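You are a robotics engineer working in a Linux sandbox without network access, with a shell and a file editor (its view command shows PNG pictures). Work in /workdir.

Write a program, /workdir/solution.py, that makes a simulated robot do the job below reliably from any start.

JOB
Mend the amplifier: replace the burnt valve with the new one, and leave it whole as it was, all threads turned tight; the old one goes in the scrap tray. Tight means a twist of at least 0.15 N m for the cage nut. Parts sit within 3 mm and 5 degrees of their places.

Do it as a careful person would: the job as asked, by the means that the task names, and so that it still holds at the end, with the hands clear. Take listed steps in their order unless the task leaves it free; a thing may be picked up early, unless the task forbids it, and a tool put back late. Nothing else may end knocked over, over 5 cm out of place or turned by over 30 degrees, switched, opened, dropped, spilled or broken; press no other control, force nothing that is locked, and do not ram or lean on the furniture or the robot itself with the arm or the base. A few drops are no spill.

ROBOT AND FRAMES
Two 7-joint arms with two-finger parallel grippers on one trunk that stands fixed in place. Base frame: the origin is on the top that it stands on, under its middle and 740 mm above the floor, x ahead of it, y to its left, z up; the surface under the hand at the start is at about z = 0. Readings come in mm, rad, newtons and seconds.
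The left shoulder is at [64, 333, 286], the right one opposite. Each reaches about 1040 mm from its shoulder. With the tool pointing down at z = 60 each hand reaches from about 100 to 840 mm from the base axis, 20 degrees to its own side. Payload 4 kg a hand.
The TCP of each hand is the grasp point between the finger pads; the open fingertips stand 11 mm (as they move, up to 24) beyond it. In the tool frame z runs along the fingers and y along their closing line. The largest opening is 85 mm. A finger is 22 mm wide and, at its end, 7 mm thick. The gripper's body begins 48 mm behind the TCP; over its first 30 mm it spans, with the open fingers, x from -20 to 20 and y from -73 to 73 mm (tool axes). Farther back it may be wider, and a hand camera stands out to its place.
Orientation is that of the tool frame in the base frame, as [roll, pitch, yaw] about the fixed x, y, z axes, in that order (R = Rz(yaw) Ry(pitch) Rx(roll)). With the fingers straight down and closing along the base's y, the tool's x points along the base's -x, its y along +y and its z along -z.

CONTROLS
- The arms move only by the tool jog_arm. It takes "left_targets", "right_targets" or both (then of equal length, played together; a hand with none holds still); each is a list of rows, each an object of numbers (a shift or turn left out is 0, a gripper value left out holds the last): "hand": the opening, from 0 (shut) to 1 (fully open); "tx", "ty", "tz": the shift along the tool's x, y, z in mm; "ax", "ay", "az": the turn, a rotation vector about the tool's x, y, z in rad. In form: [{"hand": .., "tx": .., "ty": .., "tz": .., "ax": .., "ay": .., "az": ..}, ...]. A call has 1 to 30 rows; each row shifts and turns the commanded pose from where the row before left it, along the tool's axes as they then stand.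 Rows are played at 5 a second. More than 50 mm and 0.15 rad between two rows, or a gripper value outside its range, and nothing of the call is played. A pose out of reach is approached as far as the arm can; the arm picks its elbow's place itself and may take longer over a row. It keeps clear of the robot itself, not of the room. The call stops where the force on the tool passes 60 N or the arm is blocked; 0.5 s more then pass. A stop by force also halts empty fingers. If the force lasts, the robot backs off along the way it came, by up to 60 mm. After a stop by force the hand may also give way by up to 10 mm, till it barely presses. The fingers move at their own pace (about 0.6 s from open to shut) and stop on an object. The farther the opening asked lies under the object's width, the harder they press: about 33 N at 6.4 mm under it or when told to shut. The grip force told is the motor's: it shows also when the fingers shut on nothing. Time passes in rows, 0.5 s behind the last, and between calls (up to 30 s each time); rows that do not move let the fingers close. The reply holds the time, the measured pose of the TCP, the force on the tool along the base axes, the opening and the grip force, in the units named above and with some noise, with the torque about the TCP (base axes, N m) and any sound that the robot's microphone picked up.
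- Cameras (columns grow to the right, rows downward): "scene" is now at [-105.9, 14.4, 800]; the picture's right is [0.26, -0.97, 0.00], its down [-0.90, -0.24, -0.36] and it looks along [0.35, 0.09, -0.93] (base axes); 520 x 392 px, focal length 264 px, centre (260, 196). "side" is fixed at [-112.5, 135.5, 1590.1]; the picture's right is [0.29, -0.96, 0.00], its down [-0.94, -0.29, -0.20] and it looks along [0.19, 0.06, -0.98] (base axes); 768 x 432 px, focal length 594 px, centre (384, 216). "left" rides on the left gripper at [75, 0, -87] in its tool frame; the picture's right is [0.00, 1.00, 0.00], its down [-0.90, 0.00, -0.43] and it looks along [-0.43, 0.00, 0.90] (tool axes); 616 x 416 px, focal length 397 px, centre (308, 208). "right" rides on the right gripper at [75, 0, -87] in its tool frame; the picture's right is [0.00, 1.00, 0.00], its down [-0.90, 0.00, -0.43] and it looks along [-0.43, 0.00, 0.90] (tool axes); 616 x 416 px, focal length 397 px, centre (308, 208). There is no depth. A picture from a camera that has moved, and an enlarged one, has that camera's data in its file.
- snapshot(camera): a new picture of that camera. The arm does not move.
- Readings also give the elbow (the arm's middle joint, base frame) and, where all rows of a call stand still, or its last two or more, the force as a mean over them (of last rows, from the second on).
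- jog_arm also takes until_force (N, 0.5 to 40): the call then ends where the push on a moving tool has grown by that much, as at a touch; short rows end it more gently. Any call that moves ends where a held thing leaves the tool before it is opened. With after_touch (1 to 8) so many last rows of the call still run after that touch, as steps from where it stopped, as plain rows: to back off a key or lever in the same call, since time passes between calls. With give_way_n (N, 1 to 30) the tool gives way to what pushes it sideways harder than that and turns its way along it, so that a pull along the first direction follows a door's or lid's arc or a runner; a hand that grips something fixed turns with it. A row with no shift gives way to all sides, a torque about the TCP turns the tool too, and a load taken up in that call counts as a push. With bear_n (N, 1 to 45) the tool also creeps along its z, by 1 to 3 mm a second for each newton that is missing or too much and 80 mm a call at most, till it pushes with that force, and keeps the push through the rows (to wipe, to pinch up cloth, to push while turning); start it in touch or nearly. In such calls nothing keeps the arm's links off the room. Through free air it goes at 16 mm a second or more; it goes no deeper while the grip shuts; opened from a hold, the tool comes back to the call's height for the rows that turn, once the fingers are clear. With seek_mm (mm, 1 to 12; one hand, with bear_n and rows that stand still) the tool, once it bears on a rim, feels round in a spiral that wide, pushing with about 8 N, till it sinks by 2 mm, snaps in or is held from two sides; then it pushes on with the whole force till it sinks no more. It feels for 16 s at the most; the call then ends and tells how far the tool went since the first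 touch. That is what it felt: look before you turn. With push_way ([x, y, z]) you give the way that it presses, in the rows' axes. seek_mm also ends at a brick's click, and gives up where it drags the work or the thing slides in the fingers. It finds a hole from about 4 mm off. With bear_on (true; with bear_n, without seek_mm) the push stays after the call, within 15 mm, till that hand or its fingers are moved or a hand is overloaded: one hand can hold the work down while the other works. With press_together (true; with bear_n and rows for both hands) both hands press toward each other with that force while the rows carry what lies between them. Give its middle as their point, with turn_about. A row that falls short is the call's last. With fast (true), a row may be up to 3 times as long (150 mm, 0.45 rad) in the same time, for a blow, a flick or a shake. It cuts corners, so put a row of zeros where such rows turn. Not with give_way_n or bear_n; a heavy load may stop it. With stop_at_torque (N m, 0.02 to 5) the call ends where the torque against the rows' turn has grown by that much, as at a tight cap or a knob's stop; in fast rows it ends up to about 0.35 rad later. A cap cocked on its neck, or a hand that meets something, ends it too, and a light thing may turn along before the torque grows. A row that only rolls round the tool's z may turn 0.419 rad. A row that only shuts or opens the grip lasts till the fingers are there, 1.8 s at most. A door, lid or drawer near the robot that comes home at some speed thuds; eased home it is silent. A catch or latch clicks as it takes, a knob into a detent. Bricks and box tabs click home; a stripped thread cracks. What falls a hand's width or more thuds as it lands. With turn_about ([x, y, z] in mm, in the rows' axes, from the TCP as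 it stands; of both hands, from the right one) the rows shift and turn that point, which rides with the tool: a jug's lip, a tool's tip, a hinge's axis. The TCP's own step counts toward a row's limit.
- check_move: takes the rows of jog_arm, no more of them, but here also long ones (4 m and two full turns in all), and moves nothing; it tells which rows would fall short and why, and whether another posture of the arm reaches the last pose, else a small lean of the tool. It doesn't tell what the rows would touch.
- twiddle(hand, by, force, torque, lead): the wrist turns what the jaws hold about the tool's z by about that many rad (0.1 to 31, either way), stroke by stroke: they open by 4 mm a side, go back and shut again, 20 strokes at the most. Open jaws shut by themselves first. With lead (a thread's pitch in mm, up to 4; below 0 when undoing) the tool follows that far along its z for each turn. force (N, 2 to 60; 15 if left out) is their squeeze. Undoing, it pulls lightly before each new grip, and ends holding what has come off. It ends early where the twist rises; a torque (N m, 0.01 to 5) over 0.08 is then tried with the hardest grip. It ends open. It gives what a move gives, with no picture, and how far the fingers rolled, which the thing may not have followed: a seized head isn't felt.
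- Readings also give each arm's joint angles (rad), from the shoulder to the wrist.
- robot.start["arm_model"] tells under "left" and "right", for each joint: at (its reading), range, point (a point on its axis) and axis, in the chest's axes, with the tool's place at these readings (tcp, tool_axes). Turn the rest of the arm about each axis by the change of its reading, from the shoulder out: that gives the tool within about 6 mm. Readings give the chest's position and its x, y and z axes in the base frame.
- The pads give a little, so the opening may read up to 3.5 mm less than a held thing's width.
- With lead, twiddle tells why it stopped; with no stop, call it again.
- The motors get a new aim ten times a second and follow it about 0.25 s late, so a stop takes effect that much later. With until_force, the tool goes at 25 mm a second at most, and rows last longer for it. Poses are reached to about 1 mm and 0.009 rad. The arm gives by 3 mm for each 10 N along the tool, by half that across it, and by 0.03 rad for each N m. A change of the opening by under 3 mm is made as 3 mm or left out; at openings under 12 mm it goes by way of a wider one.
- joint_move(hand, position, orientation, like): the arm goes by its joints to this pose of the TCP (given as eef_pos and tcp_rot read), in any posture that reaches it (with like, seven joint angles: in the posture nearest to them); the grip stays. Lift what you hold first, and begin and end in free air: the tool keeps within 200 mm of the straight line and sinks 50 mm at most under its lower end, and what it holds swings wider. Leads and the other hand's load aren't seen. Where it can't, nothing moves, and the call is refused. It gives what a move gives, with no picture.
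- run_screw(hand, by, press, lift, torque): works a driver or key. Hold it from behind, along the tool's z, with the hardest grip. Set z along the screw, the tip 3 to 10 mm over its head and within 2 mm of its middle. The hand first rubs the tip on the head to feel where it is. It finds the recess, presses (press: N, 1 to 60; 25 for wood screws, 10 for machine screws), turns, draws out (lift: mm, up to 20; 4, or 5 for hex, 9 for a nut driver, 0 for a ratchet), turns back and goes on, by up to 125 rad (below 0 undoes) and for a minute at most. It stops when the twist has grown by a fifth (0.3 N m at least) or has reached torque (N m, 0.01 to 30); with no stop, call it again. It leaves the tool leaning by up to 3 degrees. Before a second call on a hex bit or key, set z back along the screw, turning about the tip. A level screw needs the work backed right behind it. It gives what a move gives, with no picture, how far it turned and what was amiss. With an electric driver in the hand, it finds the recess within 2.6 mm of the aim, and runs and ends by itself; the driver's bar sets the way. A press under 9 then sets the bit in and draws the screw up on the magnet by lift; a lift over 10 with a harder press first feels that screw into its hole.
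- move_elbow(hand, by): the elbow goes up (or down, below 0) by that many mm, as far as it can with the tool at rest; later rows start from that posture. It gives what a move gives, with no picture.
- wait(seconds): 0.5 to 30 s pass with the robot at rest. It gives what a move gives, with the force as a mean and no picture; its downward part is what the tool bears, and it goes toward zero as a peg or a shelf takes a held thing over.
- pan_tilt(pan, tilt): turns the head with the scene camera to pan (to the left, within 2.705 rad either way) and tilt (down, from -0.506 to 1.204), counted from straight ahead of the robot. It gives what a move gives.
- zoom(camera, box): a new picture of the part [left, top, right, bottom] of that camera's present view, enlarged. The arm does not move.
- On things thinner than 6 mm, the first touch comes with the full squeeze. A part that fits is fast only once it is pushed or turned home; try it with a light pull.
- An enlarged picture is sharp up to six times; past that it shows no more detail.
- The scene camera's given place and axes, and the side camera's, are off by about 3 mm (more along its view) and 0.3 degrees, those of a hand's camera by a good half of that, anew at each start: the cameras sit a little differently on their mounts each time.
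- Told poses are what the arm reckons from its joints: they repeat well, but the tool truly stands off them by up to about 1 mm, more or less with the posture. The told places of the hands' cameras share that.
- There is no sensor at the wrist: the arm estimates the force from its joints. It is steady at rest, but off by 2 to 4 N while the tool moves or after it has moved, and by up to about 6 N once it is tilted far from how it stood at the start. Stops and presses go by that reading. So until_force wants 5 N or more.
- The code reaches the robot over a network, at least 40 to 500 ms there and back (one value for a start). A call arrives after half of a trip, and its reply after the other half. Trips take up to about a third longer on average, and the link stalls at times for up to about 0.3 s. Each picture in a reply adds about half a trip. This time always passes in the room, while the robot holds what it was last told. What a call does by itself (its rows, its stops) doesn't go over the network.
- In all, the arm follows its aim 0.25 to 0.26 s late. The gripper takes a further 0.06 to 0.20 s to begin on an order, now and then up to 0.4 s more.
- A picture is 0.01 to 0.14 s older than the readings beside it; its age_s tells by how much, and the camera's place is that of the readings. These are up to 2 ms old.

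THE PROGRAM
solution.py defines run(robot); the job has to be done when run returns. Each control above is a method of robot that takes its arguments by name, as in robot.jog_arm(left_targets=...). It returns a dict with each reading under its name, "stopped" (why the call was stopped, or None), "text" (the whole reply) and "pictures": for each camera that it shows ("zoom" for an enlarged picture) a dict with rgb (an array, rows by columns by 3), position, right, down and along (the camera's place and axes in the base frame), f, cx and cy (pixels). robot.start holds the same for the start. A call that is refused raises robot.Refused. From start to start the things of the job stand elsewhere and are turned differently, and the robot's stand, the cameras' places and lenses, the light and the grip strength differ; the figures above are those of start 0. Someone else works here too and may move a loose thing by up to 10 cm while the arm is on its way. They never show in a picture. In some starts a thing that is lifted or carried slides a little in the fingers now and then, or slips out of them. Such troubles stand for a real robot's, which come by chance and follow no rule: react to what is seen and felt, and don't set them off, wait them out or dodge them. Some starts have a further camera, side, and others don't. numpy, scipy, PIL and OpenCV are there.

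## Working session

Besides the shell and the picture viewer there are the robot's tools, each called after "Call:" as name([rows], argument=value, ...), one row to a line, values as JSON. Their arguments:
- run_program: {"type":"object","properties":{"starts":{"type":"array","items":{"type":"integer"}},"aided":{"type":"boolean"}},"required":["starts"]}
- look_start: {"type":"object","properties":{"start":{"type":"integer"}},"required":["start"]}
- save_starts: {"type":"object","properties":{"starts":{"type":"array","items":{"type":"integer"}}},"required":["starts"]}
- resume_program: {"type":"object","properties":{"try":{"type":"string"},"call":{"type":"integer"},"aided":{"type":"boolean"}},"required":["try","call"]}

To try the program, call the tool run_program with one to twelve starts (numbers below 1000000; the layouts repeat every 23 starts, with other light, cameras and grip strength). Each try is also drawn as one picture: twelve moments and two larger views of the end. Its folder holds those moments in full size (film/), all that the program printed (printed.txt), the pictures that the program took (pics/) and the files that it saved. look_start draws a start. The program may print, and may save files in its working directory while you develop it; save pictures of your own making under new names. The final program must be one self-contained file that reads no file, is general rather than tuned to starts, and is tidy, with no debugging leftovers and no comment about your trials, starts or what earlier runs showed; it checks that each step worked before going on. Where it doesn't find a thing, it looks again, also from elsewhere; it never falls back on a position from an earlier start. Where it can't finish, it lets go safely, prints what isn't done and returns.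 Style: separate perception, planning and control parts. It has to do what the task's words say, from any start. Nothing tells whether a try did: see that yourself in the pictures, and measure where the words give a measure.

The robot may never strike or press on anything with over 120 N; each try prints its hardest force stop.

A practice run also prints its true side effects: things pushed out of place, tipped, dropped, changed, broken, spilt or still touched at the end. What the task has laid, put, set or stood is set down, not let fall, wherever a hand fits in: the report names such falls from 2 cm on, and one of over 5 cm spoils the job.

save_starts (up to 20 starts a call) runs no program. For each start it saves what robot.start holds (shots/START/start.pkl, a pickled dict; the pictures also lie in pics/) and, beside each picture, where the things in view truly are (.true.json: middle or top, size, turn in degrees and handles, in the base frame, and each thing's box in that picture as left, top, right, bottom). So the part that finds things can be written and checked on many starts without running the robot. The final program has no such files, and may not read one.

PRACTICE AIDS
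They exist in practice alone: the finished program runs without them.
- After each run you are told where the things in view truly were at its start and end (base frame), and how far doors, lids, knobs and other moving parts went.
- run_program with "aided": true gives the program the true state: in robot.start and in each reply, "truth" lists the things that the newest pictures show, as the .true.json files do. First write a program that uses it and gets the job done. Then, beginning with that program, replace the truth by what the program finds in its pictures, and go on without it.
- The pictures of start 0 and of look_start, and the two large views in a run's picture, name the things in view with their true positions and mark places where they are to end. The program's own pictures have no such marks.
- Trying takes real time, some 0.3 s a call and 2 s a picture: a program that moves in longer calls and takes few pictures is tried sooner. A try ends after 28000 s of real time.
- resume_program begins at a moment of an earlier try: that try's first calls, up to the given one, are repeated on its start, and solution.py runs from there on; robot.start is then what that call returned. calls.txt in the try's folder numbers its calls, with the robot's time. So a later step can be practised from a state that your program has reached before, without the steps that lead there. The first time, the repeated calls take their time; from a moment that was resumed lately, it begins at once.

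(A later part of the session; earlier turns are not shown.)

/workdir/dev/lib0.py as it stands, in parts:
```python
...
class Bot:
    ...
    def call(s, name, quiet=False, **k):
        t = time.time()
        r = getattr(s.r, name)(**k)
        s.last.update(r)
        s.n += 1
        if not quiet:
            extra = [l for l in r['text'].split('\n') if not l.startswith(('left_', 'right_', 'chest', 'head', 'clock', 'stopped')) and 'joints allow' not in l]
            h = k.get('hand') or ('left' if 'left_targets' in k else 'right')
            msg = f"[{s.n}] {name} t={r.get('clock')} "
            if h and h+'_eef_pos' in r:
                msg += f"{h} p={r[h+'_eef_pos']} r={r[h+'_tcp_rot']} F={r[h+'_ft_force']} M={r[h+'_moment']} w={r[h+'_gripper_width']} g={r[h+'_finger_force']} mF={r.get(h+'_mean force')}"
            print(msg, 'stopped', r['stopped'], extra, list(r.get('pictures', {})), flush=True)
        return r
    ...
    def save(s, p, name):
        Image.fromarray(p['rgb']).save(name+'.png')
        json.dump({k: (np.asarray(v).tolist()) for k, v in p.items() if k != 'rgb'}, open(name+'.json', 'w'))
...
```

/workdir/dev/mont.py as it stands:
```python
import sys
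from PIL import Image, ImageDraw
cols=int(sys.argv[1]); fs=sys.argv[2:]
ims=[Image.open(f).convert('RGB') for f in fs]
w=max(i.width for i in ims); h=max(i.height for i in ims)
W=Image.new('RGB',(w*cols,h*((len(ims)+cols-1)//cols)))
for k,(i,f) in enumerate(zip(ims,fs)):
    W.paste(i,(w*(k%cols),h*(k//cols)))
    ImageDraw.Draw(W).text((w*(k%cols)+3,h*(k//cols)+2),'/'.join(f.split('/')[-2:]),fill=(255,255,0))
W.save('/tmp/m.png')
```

View /tmp/m1.png

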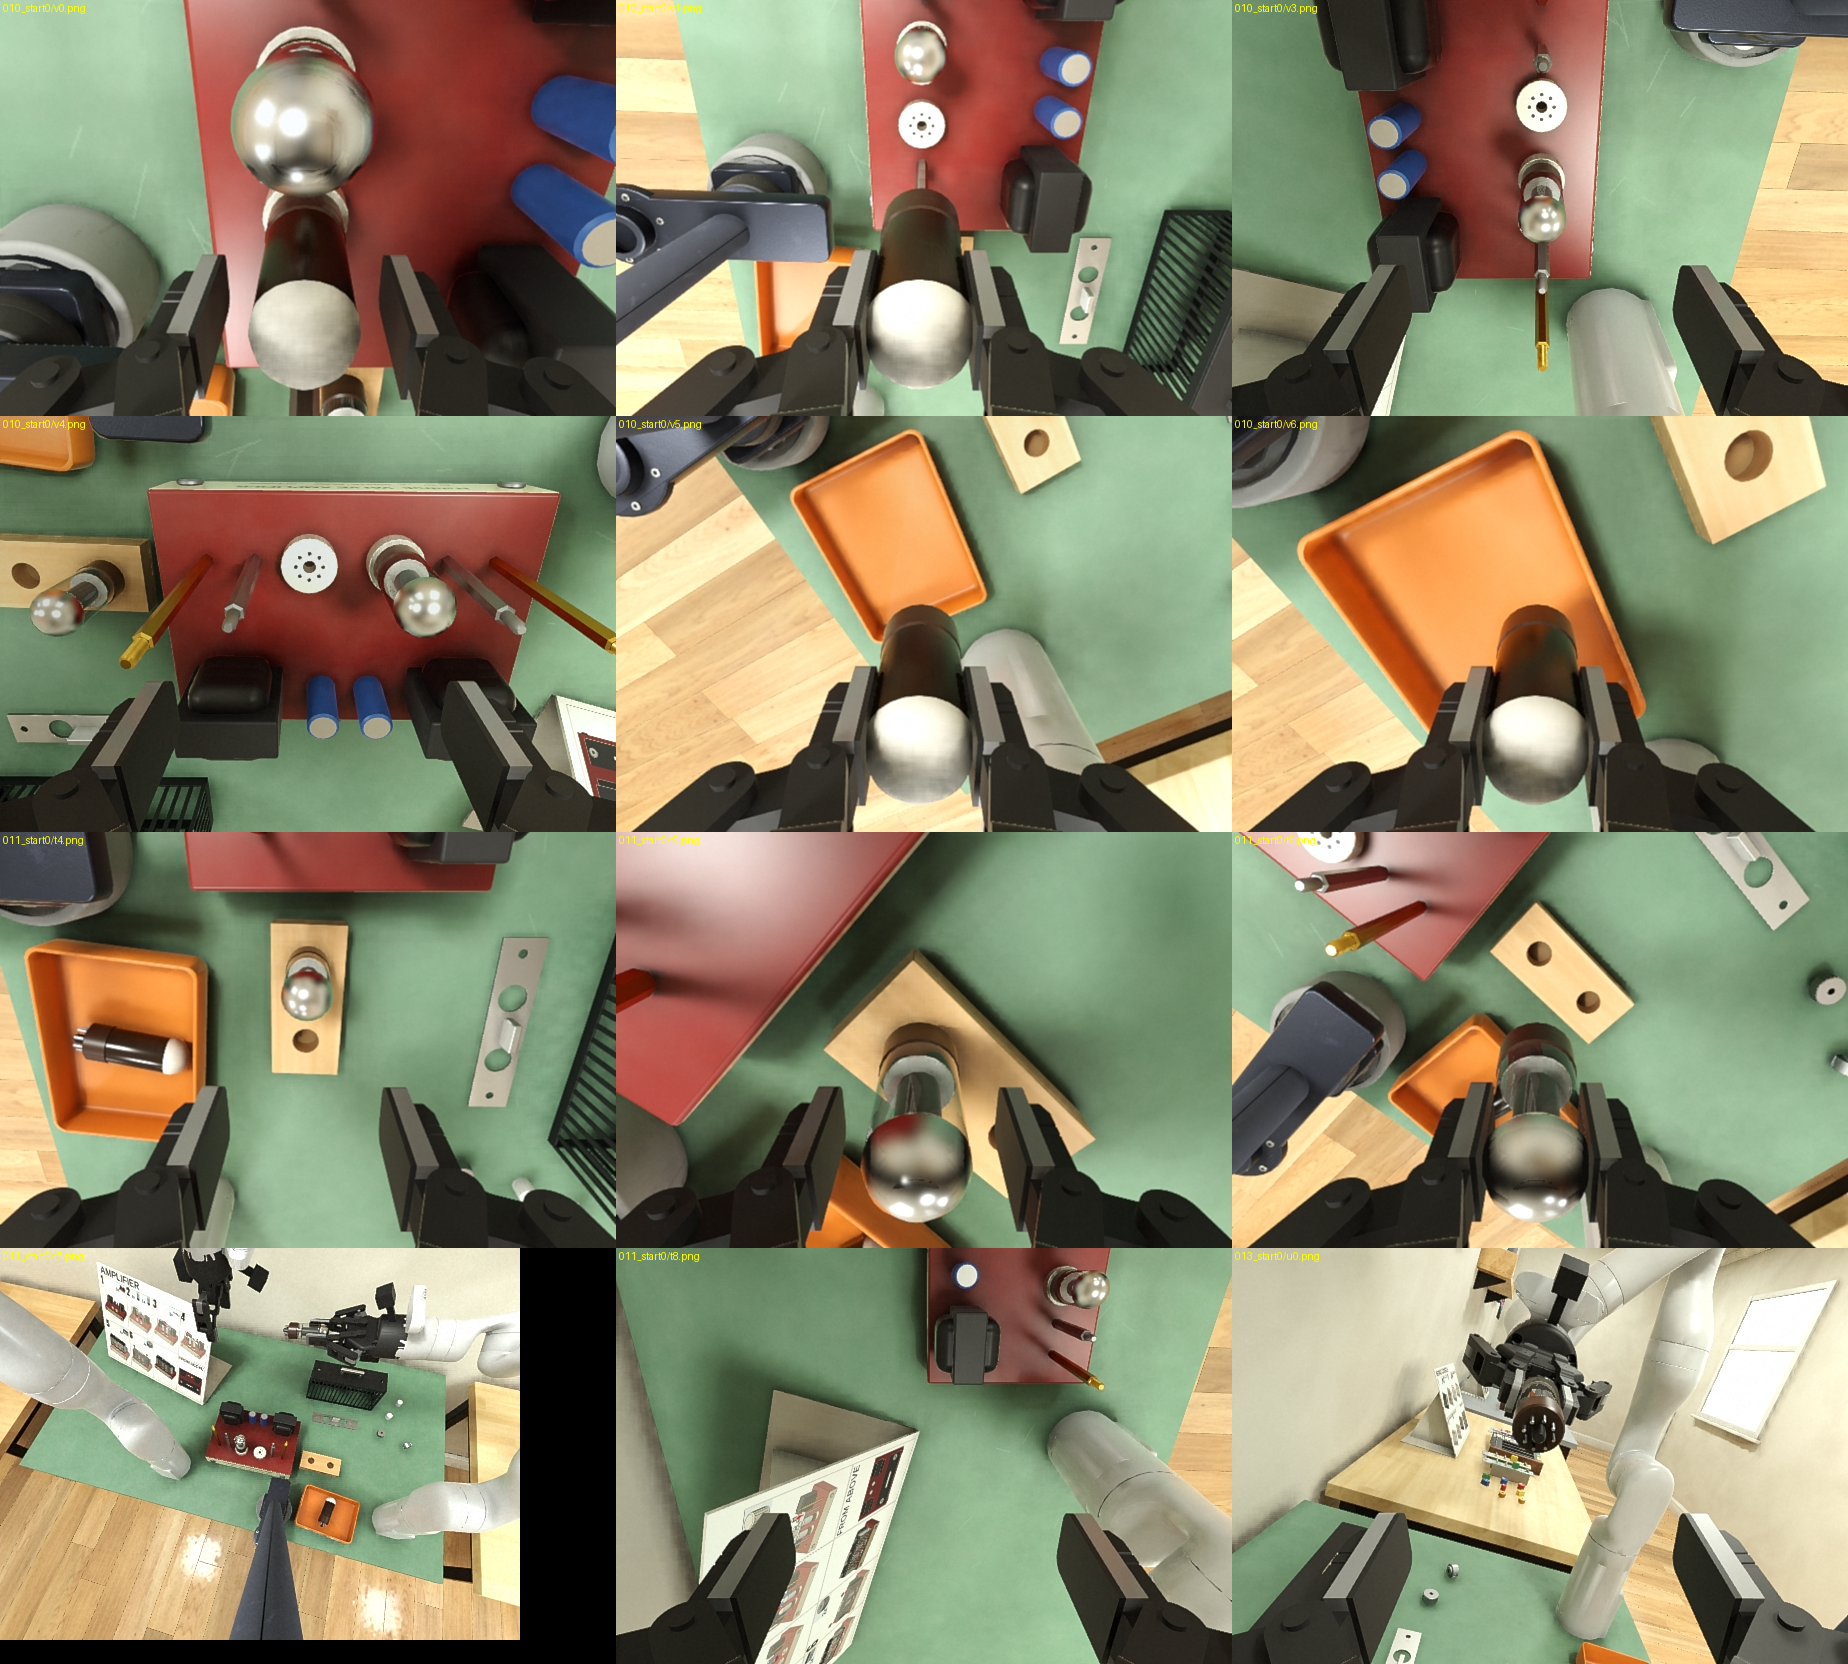

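View /tmp/m2.png

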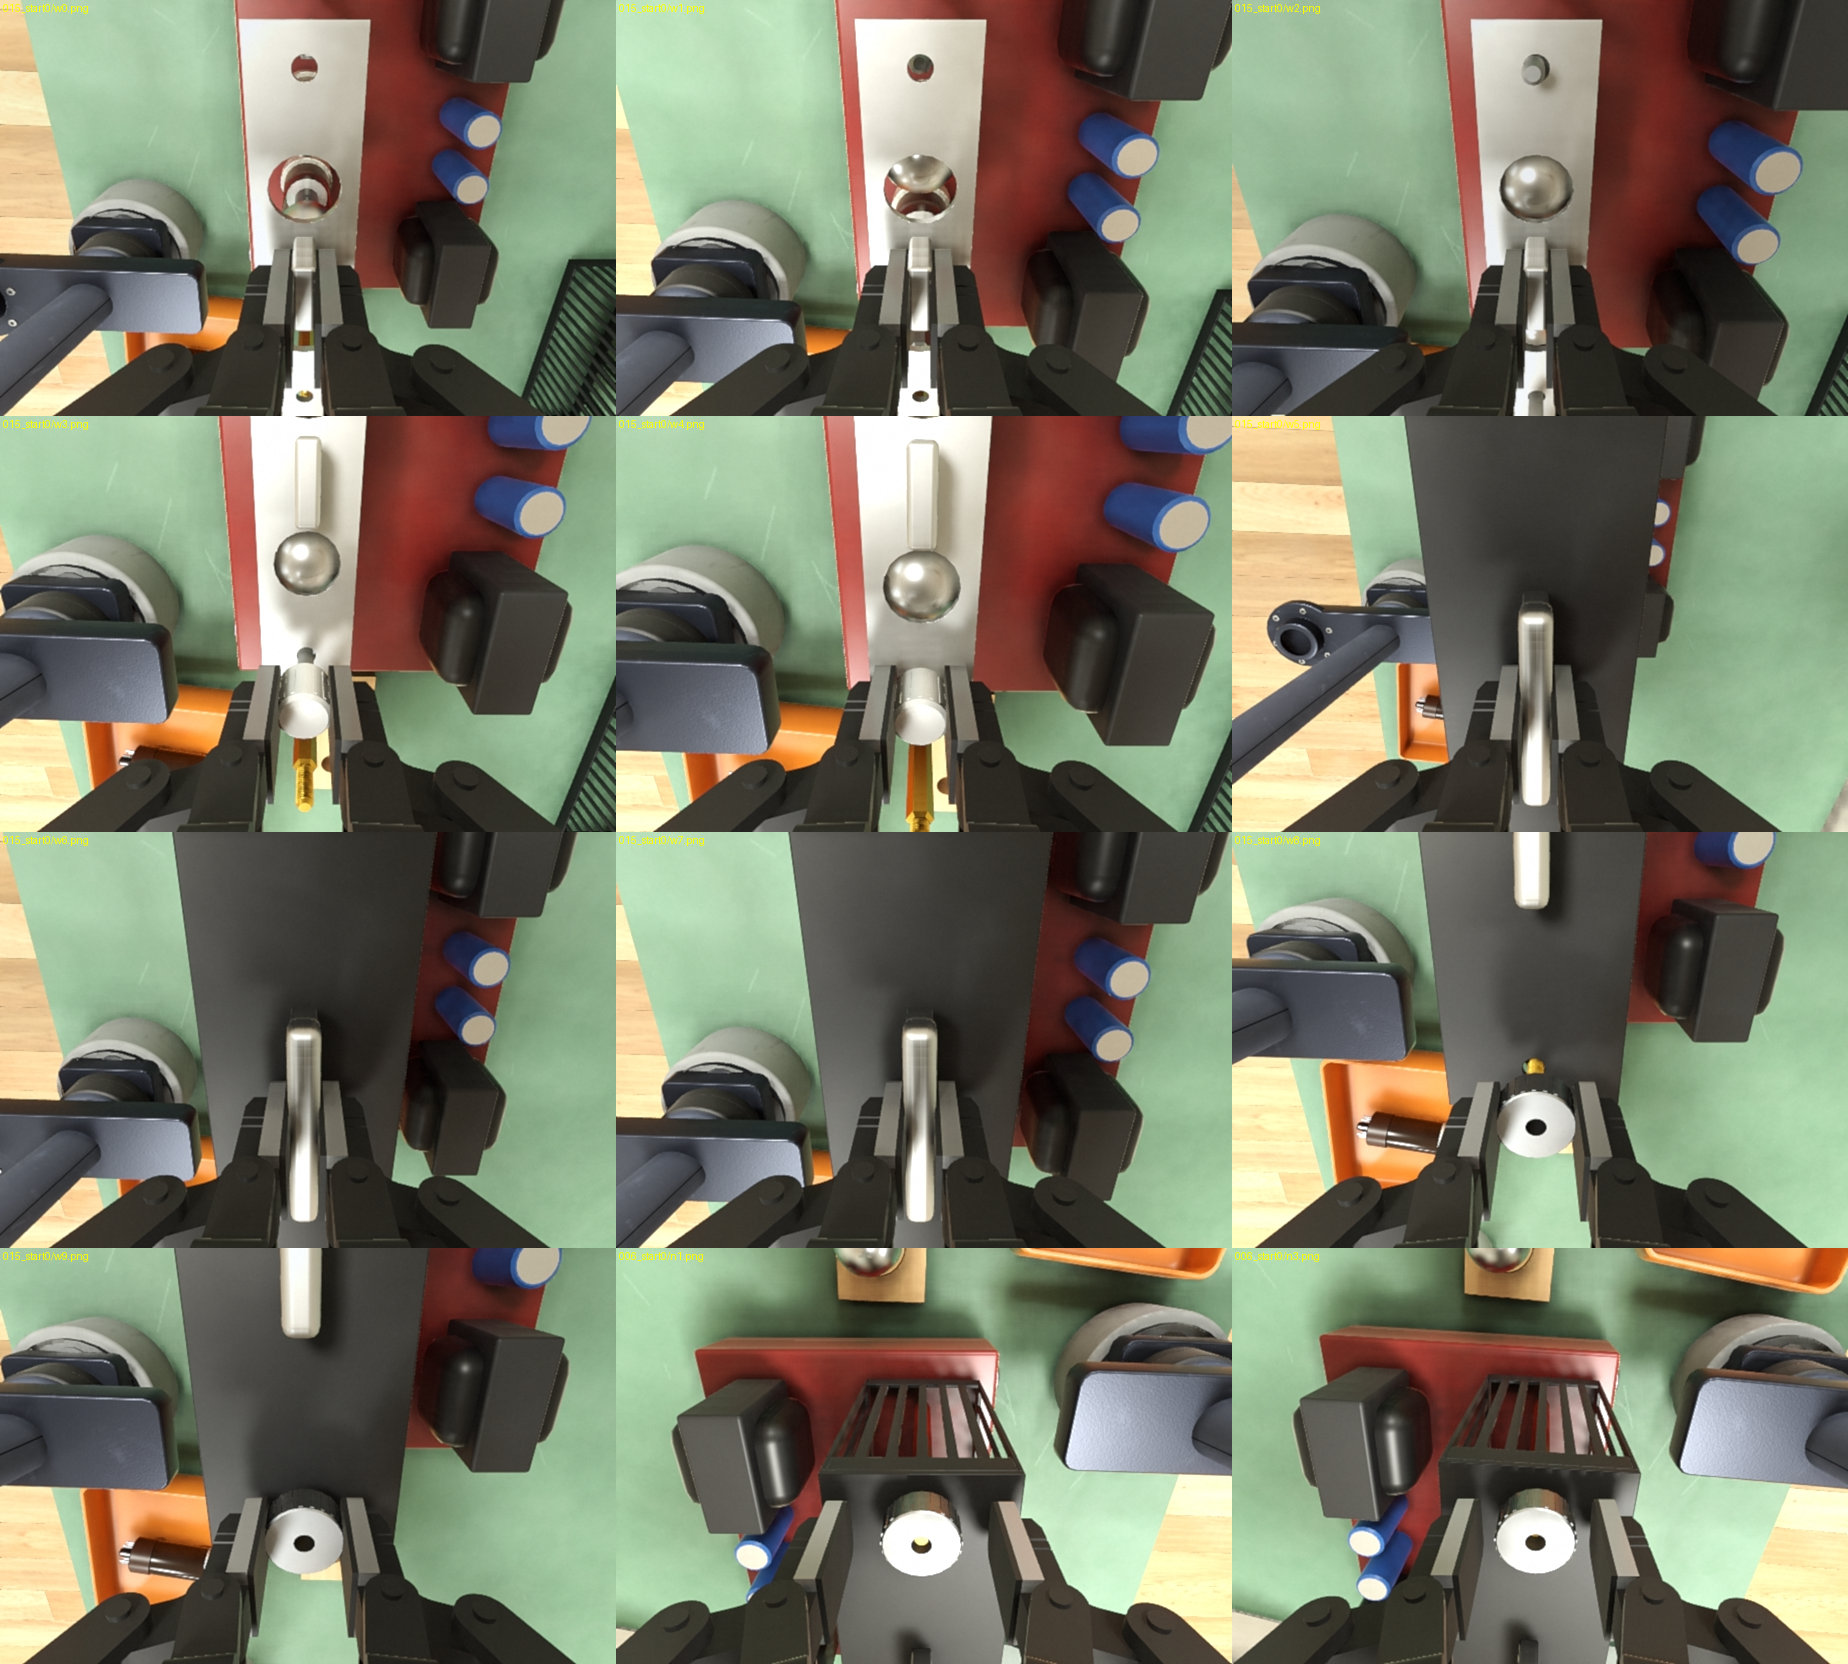

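```bash
cd /workdir; ls runs/015_start0/pics | head; ls runs/015_start0/pics | wc -l; cat runs/015_start0/pics/$(ls runs/015_start0/pics | grep json | tail -1) | head -c 1500; echo; grep -h -o "^    [a-z ]* \[" runs/*/printed.txt | sort | uniq -c; python3 - <<'E'
import json,glob
names={}
for f in glob.glob('shots/*/pics/*.true.json'):
    for t in json.load(open(f))['things']:
        names.setdefault(t['name'],t)
for k,v in names.items(): print(v)
E
tail -5 runs/016_start0/printed.txt; cat dev/e10.py
```

```text
283_right.json
283_right.png
285_right.json
285_right.png
287_right.json
287_right.png
298_right.json
298_right.png
313_right.json
313_right.png
24
{"position": [143.2, 85.4, 296.4], "right": [0.9995, 0.0328, 0.0034], "down": [0.0282, -0.9024, 0.4298], "along": [0.0172, -0.4296, -0.9029], "f": 396.6, "cx": 308.0, "cy": 208.0, "age_s": 0.027}
     31      [
     10     amplifier chassis [
      7     burnt valve [
     26     cage nut [
     27     clamp cap [
     20     new valve [
      4     valve cage [
      7     valve clamp [
{'name': 'amplifier chassis', 'centre': [219.0, 158.0, 94.0], 'size': [260.0, 184.0, 188.0], 'yaw': -91.0, 'tilt': 0, 'foot_top_z': [0.0, 188.0], 'box': [319, 188, 451, 290]}
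{'name': 'valve cage', 'centre': [176.0, 158.0, 128.0], 'size': [226.0, 68.0, 145.0], 'yaw': -91.0, 'tilt': 0, 'foot_top_z': [55.0, 200.0], 'box': [321, 214, 448, 278]}
{'name': 'good valve', 'centre': [176.0, 186.0, 102.0], 'size': [31.0, 31.0, 90.0], 'yaw': -91.0, 'tilt': 0, 'foot_top_z': [57.0, 147.0], 'box': [365, 254, 379, 262]}
{'name': 'new valve', 'centre': [317.0, -95.0, 55.0], 'size': [31.0, 31.0, 90.0], 'yaw': -150.0, 'tilt': 0, 'foot_top_z': [10.0, 100.0], 'box': [498, 187, 519, 214]}
{'name': 'cage nut', 'centre': [177.0, 254.0, 184.0], 'size': [25.0, 24.0, 15.0], 'yaw': -91.0, 'tilt': 0, 'foot_top_z': [176.0, 191.0], 'box': [325, 222, 340, 238]}
{'name': 'burnt valve', 'centre': [175.0, 130.0, 102.0], 'size': [31.0, 31.0, 90.0], 'yaw': -91.0, 'tilt': 0, 'foot_top_z': [57.0, 147.0], 'box': [392, 256, 407, 264]}
{'name': 'scrap tray', 'top': [154.0, -98.0, 2.0], 'size': [150.0, 110.0], 'yaw': -108.0}
{'name': 'valve stand', 'centre': [270.0, -84.0, 11.0], 'size': [120.0, 54.0, 22.0], 'yaw': -69.0, 'tilt': 0, 'foot_top_z': [0.0, 22.0], 'box': [443, 192, 490, 215]}
{'name': 'amplifier leaflet', 'centre': [500.0, 464.0, 133.0], 'size': [420.0, 193.0, 265.0], 'yaw': -91.0, 'tilt': 0, 'foot_top_z': [0.0, 265.0], 'box': [231, 0, 386, 129]}
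strokes: 3
stopped: the twist at the wrist rose to the torque asked for
    amplifier chassis [186.0, 109.0, 94.0] -88.0 0 [0.0, 188.0]
    cage nut [307.0, -364.0, 12.0] -55.0 90 [-4.0, 27.0]
    cage nut [146.0, 11.0, 184.0] 144.0 0 [176.0, 191.0]
def run(robot):
    b = Bot(robot)
    h='right'
    b.call('wait', seconds=0.5)
    b.call('jog_arm', right_targets=[{'tz':-4}]*3)
    b.grip(h,45)
    b.go(h,[144,79,240],115)
    b.go(h,[340,-129,240],92, hand=25/85)
    b.go(h,[340,-129,60],92)
    b.go(h,[340,-129,30],92,step=10)
    b.grip(h,0)
    b.go(h,[340,-129,240],92)
    b.go(h,[143,107,240],92)
    b.snap(h,'w0')
    b.go(h,[143,107,195],92)
    b.snap(h,'w1'); b.tr('valve clamp')
    b.go(h,[143,107,165],92,step=1,until_force=5)
    b.snap(h,'w2'); b.tr('valve clamp')
    b.grip(h,25)
    b.go(h,[143,107,240],92)
    for src,dst in (([400,-300],[141,171]),([460,-329],[145,43])):
        b.go(h,src+[240],30,hand=35/85)
        b.go(h,src+[50],30)
        b.go(h,src+[26],30,step=10)
        b.grip(h,0)
        b.go(h,src+[240],30)
        b.go(h,dst+[240],92)
        b.go(h,dst+[192],92)
        b.snap(h,'w3'); b.tr('clamp cap')
        b.go(h,dst+[165],92,step=1,until_force=5)
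        b.tr('clamp cap')
        for i in range(12):
            r=b.call('jog_arm', right_targets=[{'tz':2}])
            if r['right_ft_force'][2]>35 or 'click' in r['text']: break
        b.snap(h,'w4'); b.tr('clamp cap')
        b.call('jog_arm', right_targets=[{'tz':-4}])
        b.grip(h,30)
        b.go(h,dst+[240],92)
    b.go(h,[440,-129,260],92,hand=30/85)
    b.go(h,[440,-129,150],92,step=20)
    b.grip(h,0)
    b.go(h,[440,-129,360],92,step=20)
    b.go(h,[143,107,360],92,step=30)
    b.snap(h,'w5');  b.tr('valve cage')
    b.go(h,[143,107,225],92,step=15)
    b.snap(h,'w6');  b.tr('valve cage')
    b.go(h,[143,107,195],92,step=1,until_force=6)
    b.snap(h,'w7');  b.tr('valve cage')
    b.grip(h,30)
    b.go(h,[143,107,260],92)
    b.go(h,[330,-281,260],30,hand=45/85)
    b.go(h,[330,-281,50],30)
    b.go(h,[330,-281,26],30,step=10)
    b.grip(h,0)
    b.go(h,[330,-281,260],30)
    b.go(h,[146,11,260],92)
    b.go(h,[146,11,222],92)
    b.snap(h,'w8');  b.tr('cage nut','valve cage')
    b.go(h,[146,11,200],92,step=1,until_force=5)
    b.snap(h,'w9');  b.tr('cage nut')
```

```bash
cd /workdir; python3 dev/mont.py 4 $(for i in 1 2 3 4 5 6 7 8 9 10 11 12; do echo shots/$i/pics/000_scene.png; done)
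```

```text
(no output)
```

View /tmp/m.png

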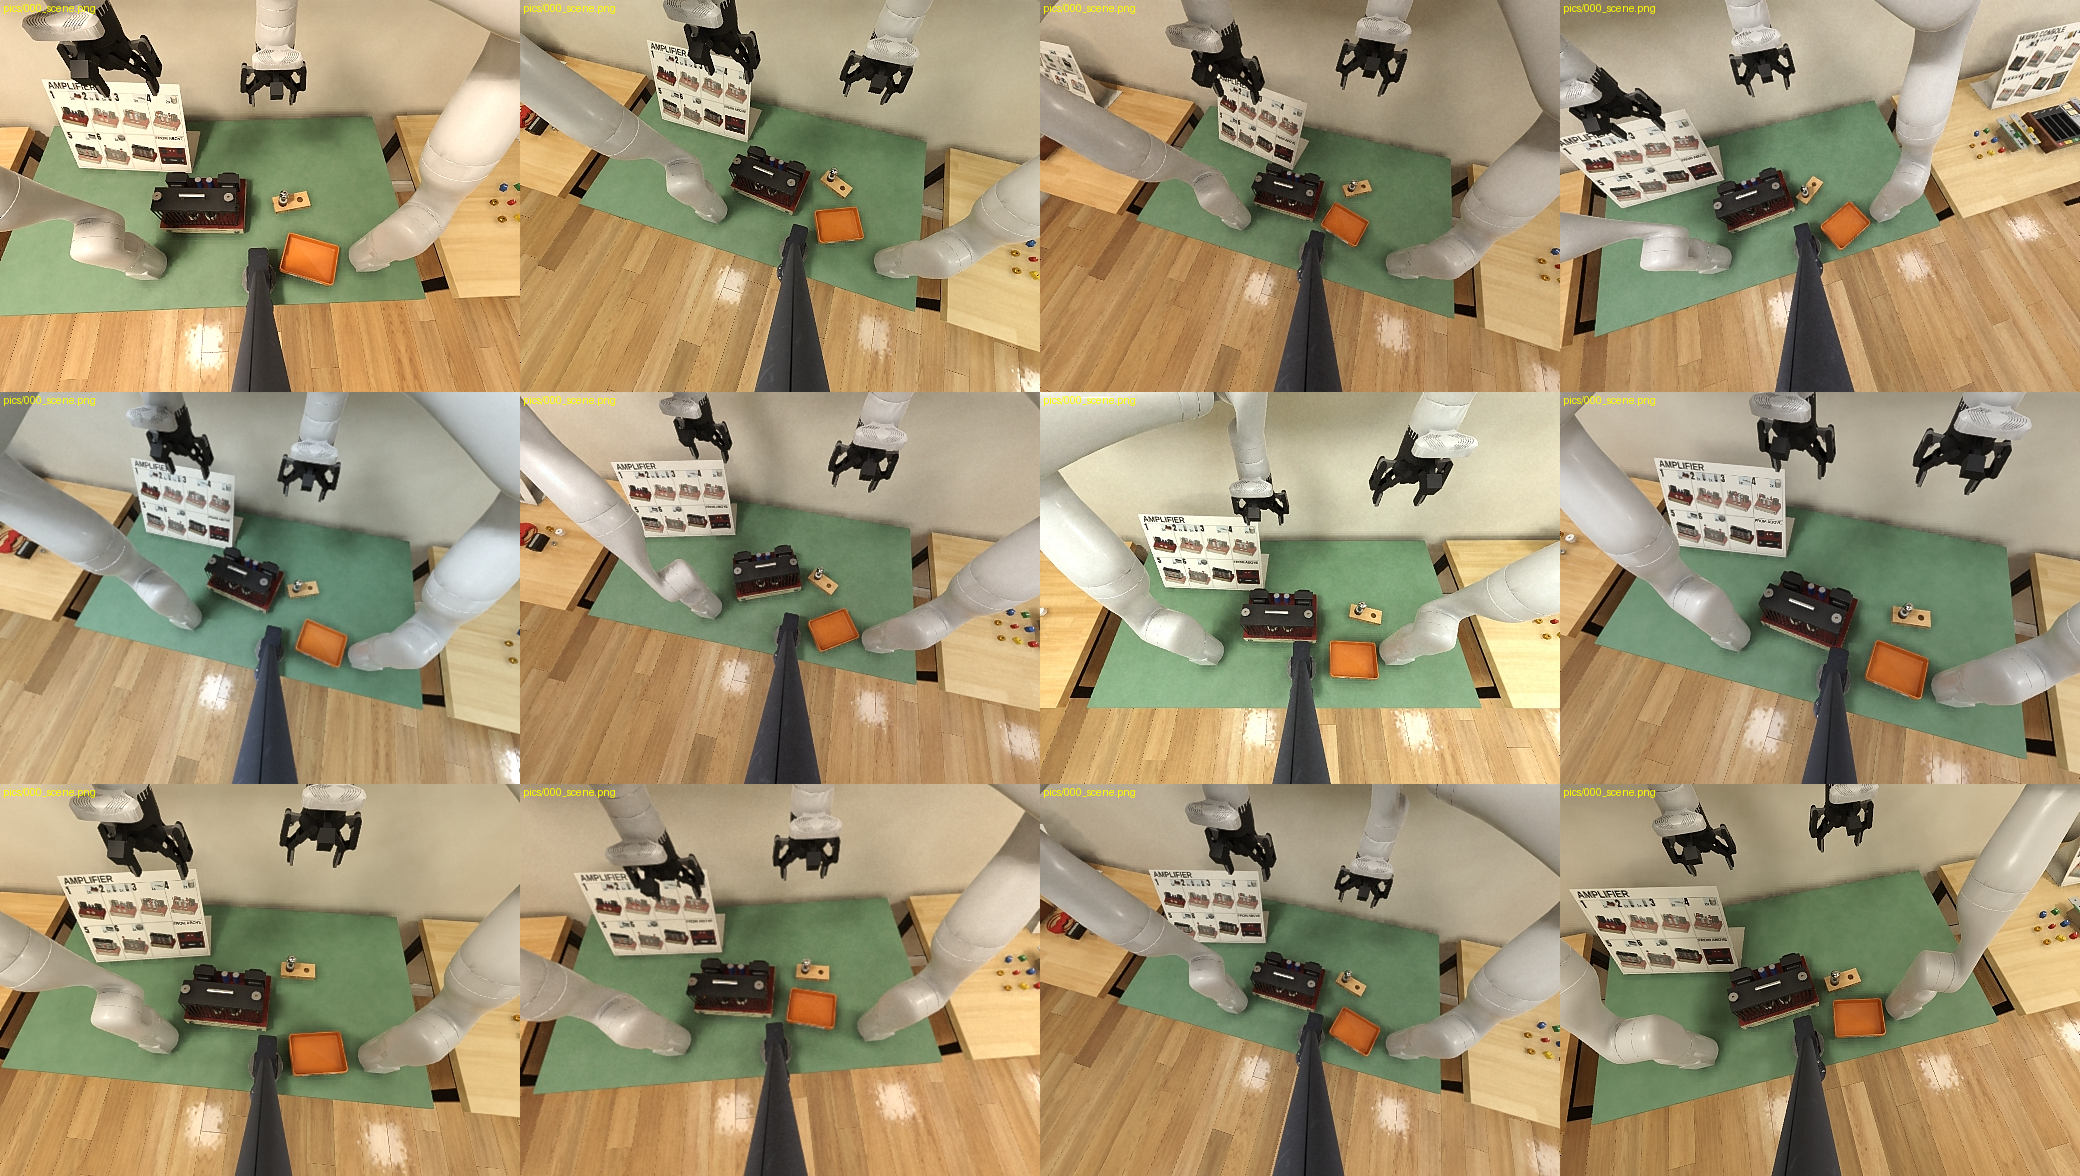

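```bash
cd /workdir; cat > dev/util.py <<'E'
import numpy as np, cv2, json, pickle, glob
from PIL import Image
np.set_printoptions(precision=2, suppress=True, linewidth=200)
def load(path):
    base=path[:-4] if path.endswith('.png') else path
    d=json.load(open(base+'.json')); d['rgb']=np.array(Image.open(base+'.png').convert('RGB')); return d
def proj(p,X):
    X=np.asarray(X,float)-np.array(p['position'])
    z=X@np.array(p['along'])
    return np.stack([p['cx']+p['f']*(X@np.array(p['right']))/z, p['cy']+p['f']*(X@np.array(p['down']))/z],-1)
def ortho(p,z,x0,x1,y0,y1,res):
    xs=np.arange(x1,x0,-res); ys=np.arange(y1,y0,-res)
    X=np.stack([*np.meshgrid(xs,ys,indexing='ij'),np.full((len(xs),len(ys)),z)],-1)
    uv=(proj(p,X)-0.5).astype(np.float32)
    return cv2.remap(p['rgb'],uv[...,0],uv[...,1],cv2.INTER_LINEAR)
def sheet(ims,cols,out='/tmp/m.png'):
    h=max(i.shape[0] for i in ims); w=max(i.shape[1] for i in ims)
    W=np.zeros((h*((len(ims)+cols-1)//cols),w*cols,3),np.uint8)
    for k,i in enumerate(ims):
        if i.ndim==2: i=np.dstack([i]*3)
        W[h*(k//cols):h*(k//cols)+i.shape[0],w*(k%cols):w*(k%cols)+i.shape[1]]=i
    Image.fromarray(W).save(out)
E
python3 - <<'E'
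import sys; sys.path.insert(0,'dev')
from util import *
ims=[]
for s in range(23):
    st=pickle.load(open(f'shots/{s}/start.pkl','rb'))
    p=st['pictures']['scene']
    o=ortho(p,0,-150,700,-600,500,3).copy()
    for x in range(-100,701,100): cv2.line(o,(0,int((700-x)/3)),(8 if x%500 else 400,int((700-x)/3)),(255,255,0),1)
    for y in range(-600,501,100): cv2.line(o,(int((500-y)/3),0),(int((500-y)/3),8 if y%400 else 300),(255,255,0),1)
    cv2.putText(o,str(s),(5,20),0,0.7,(255,0,255),2)
    ims.append(o)
sheet(ims,5)
E
```

```text
(no output)
```

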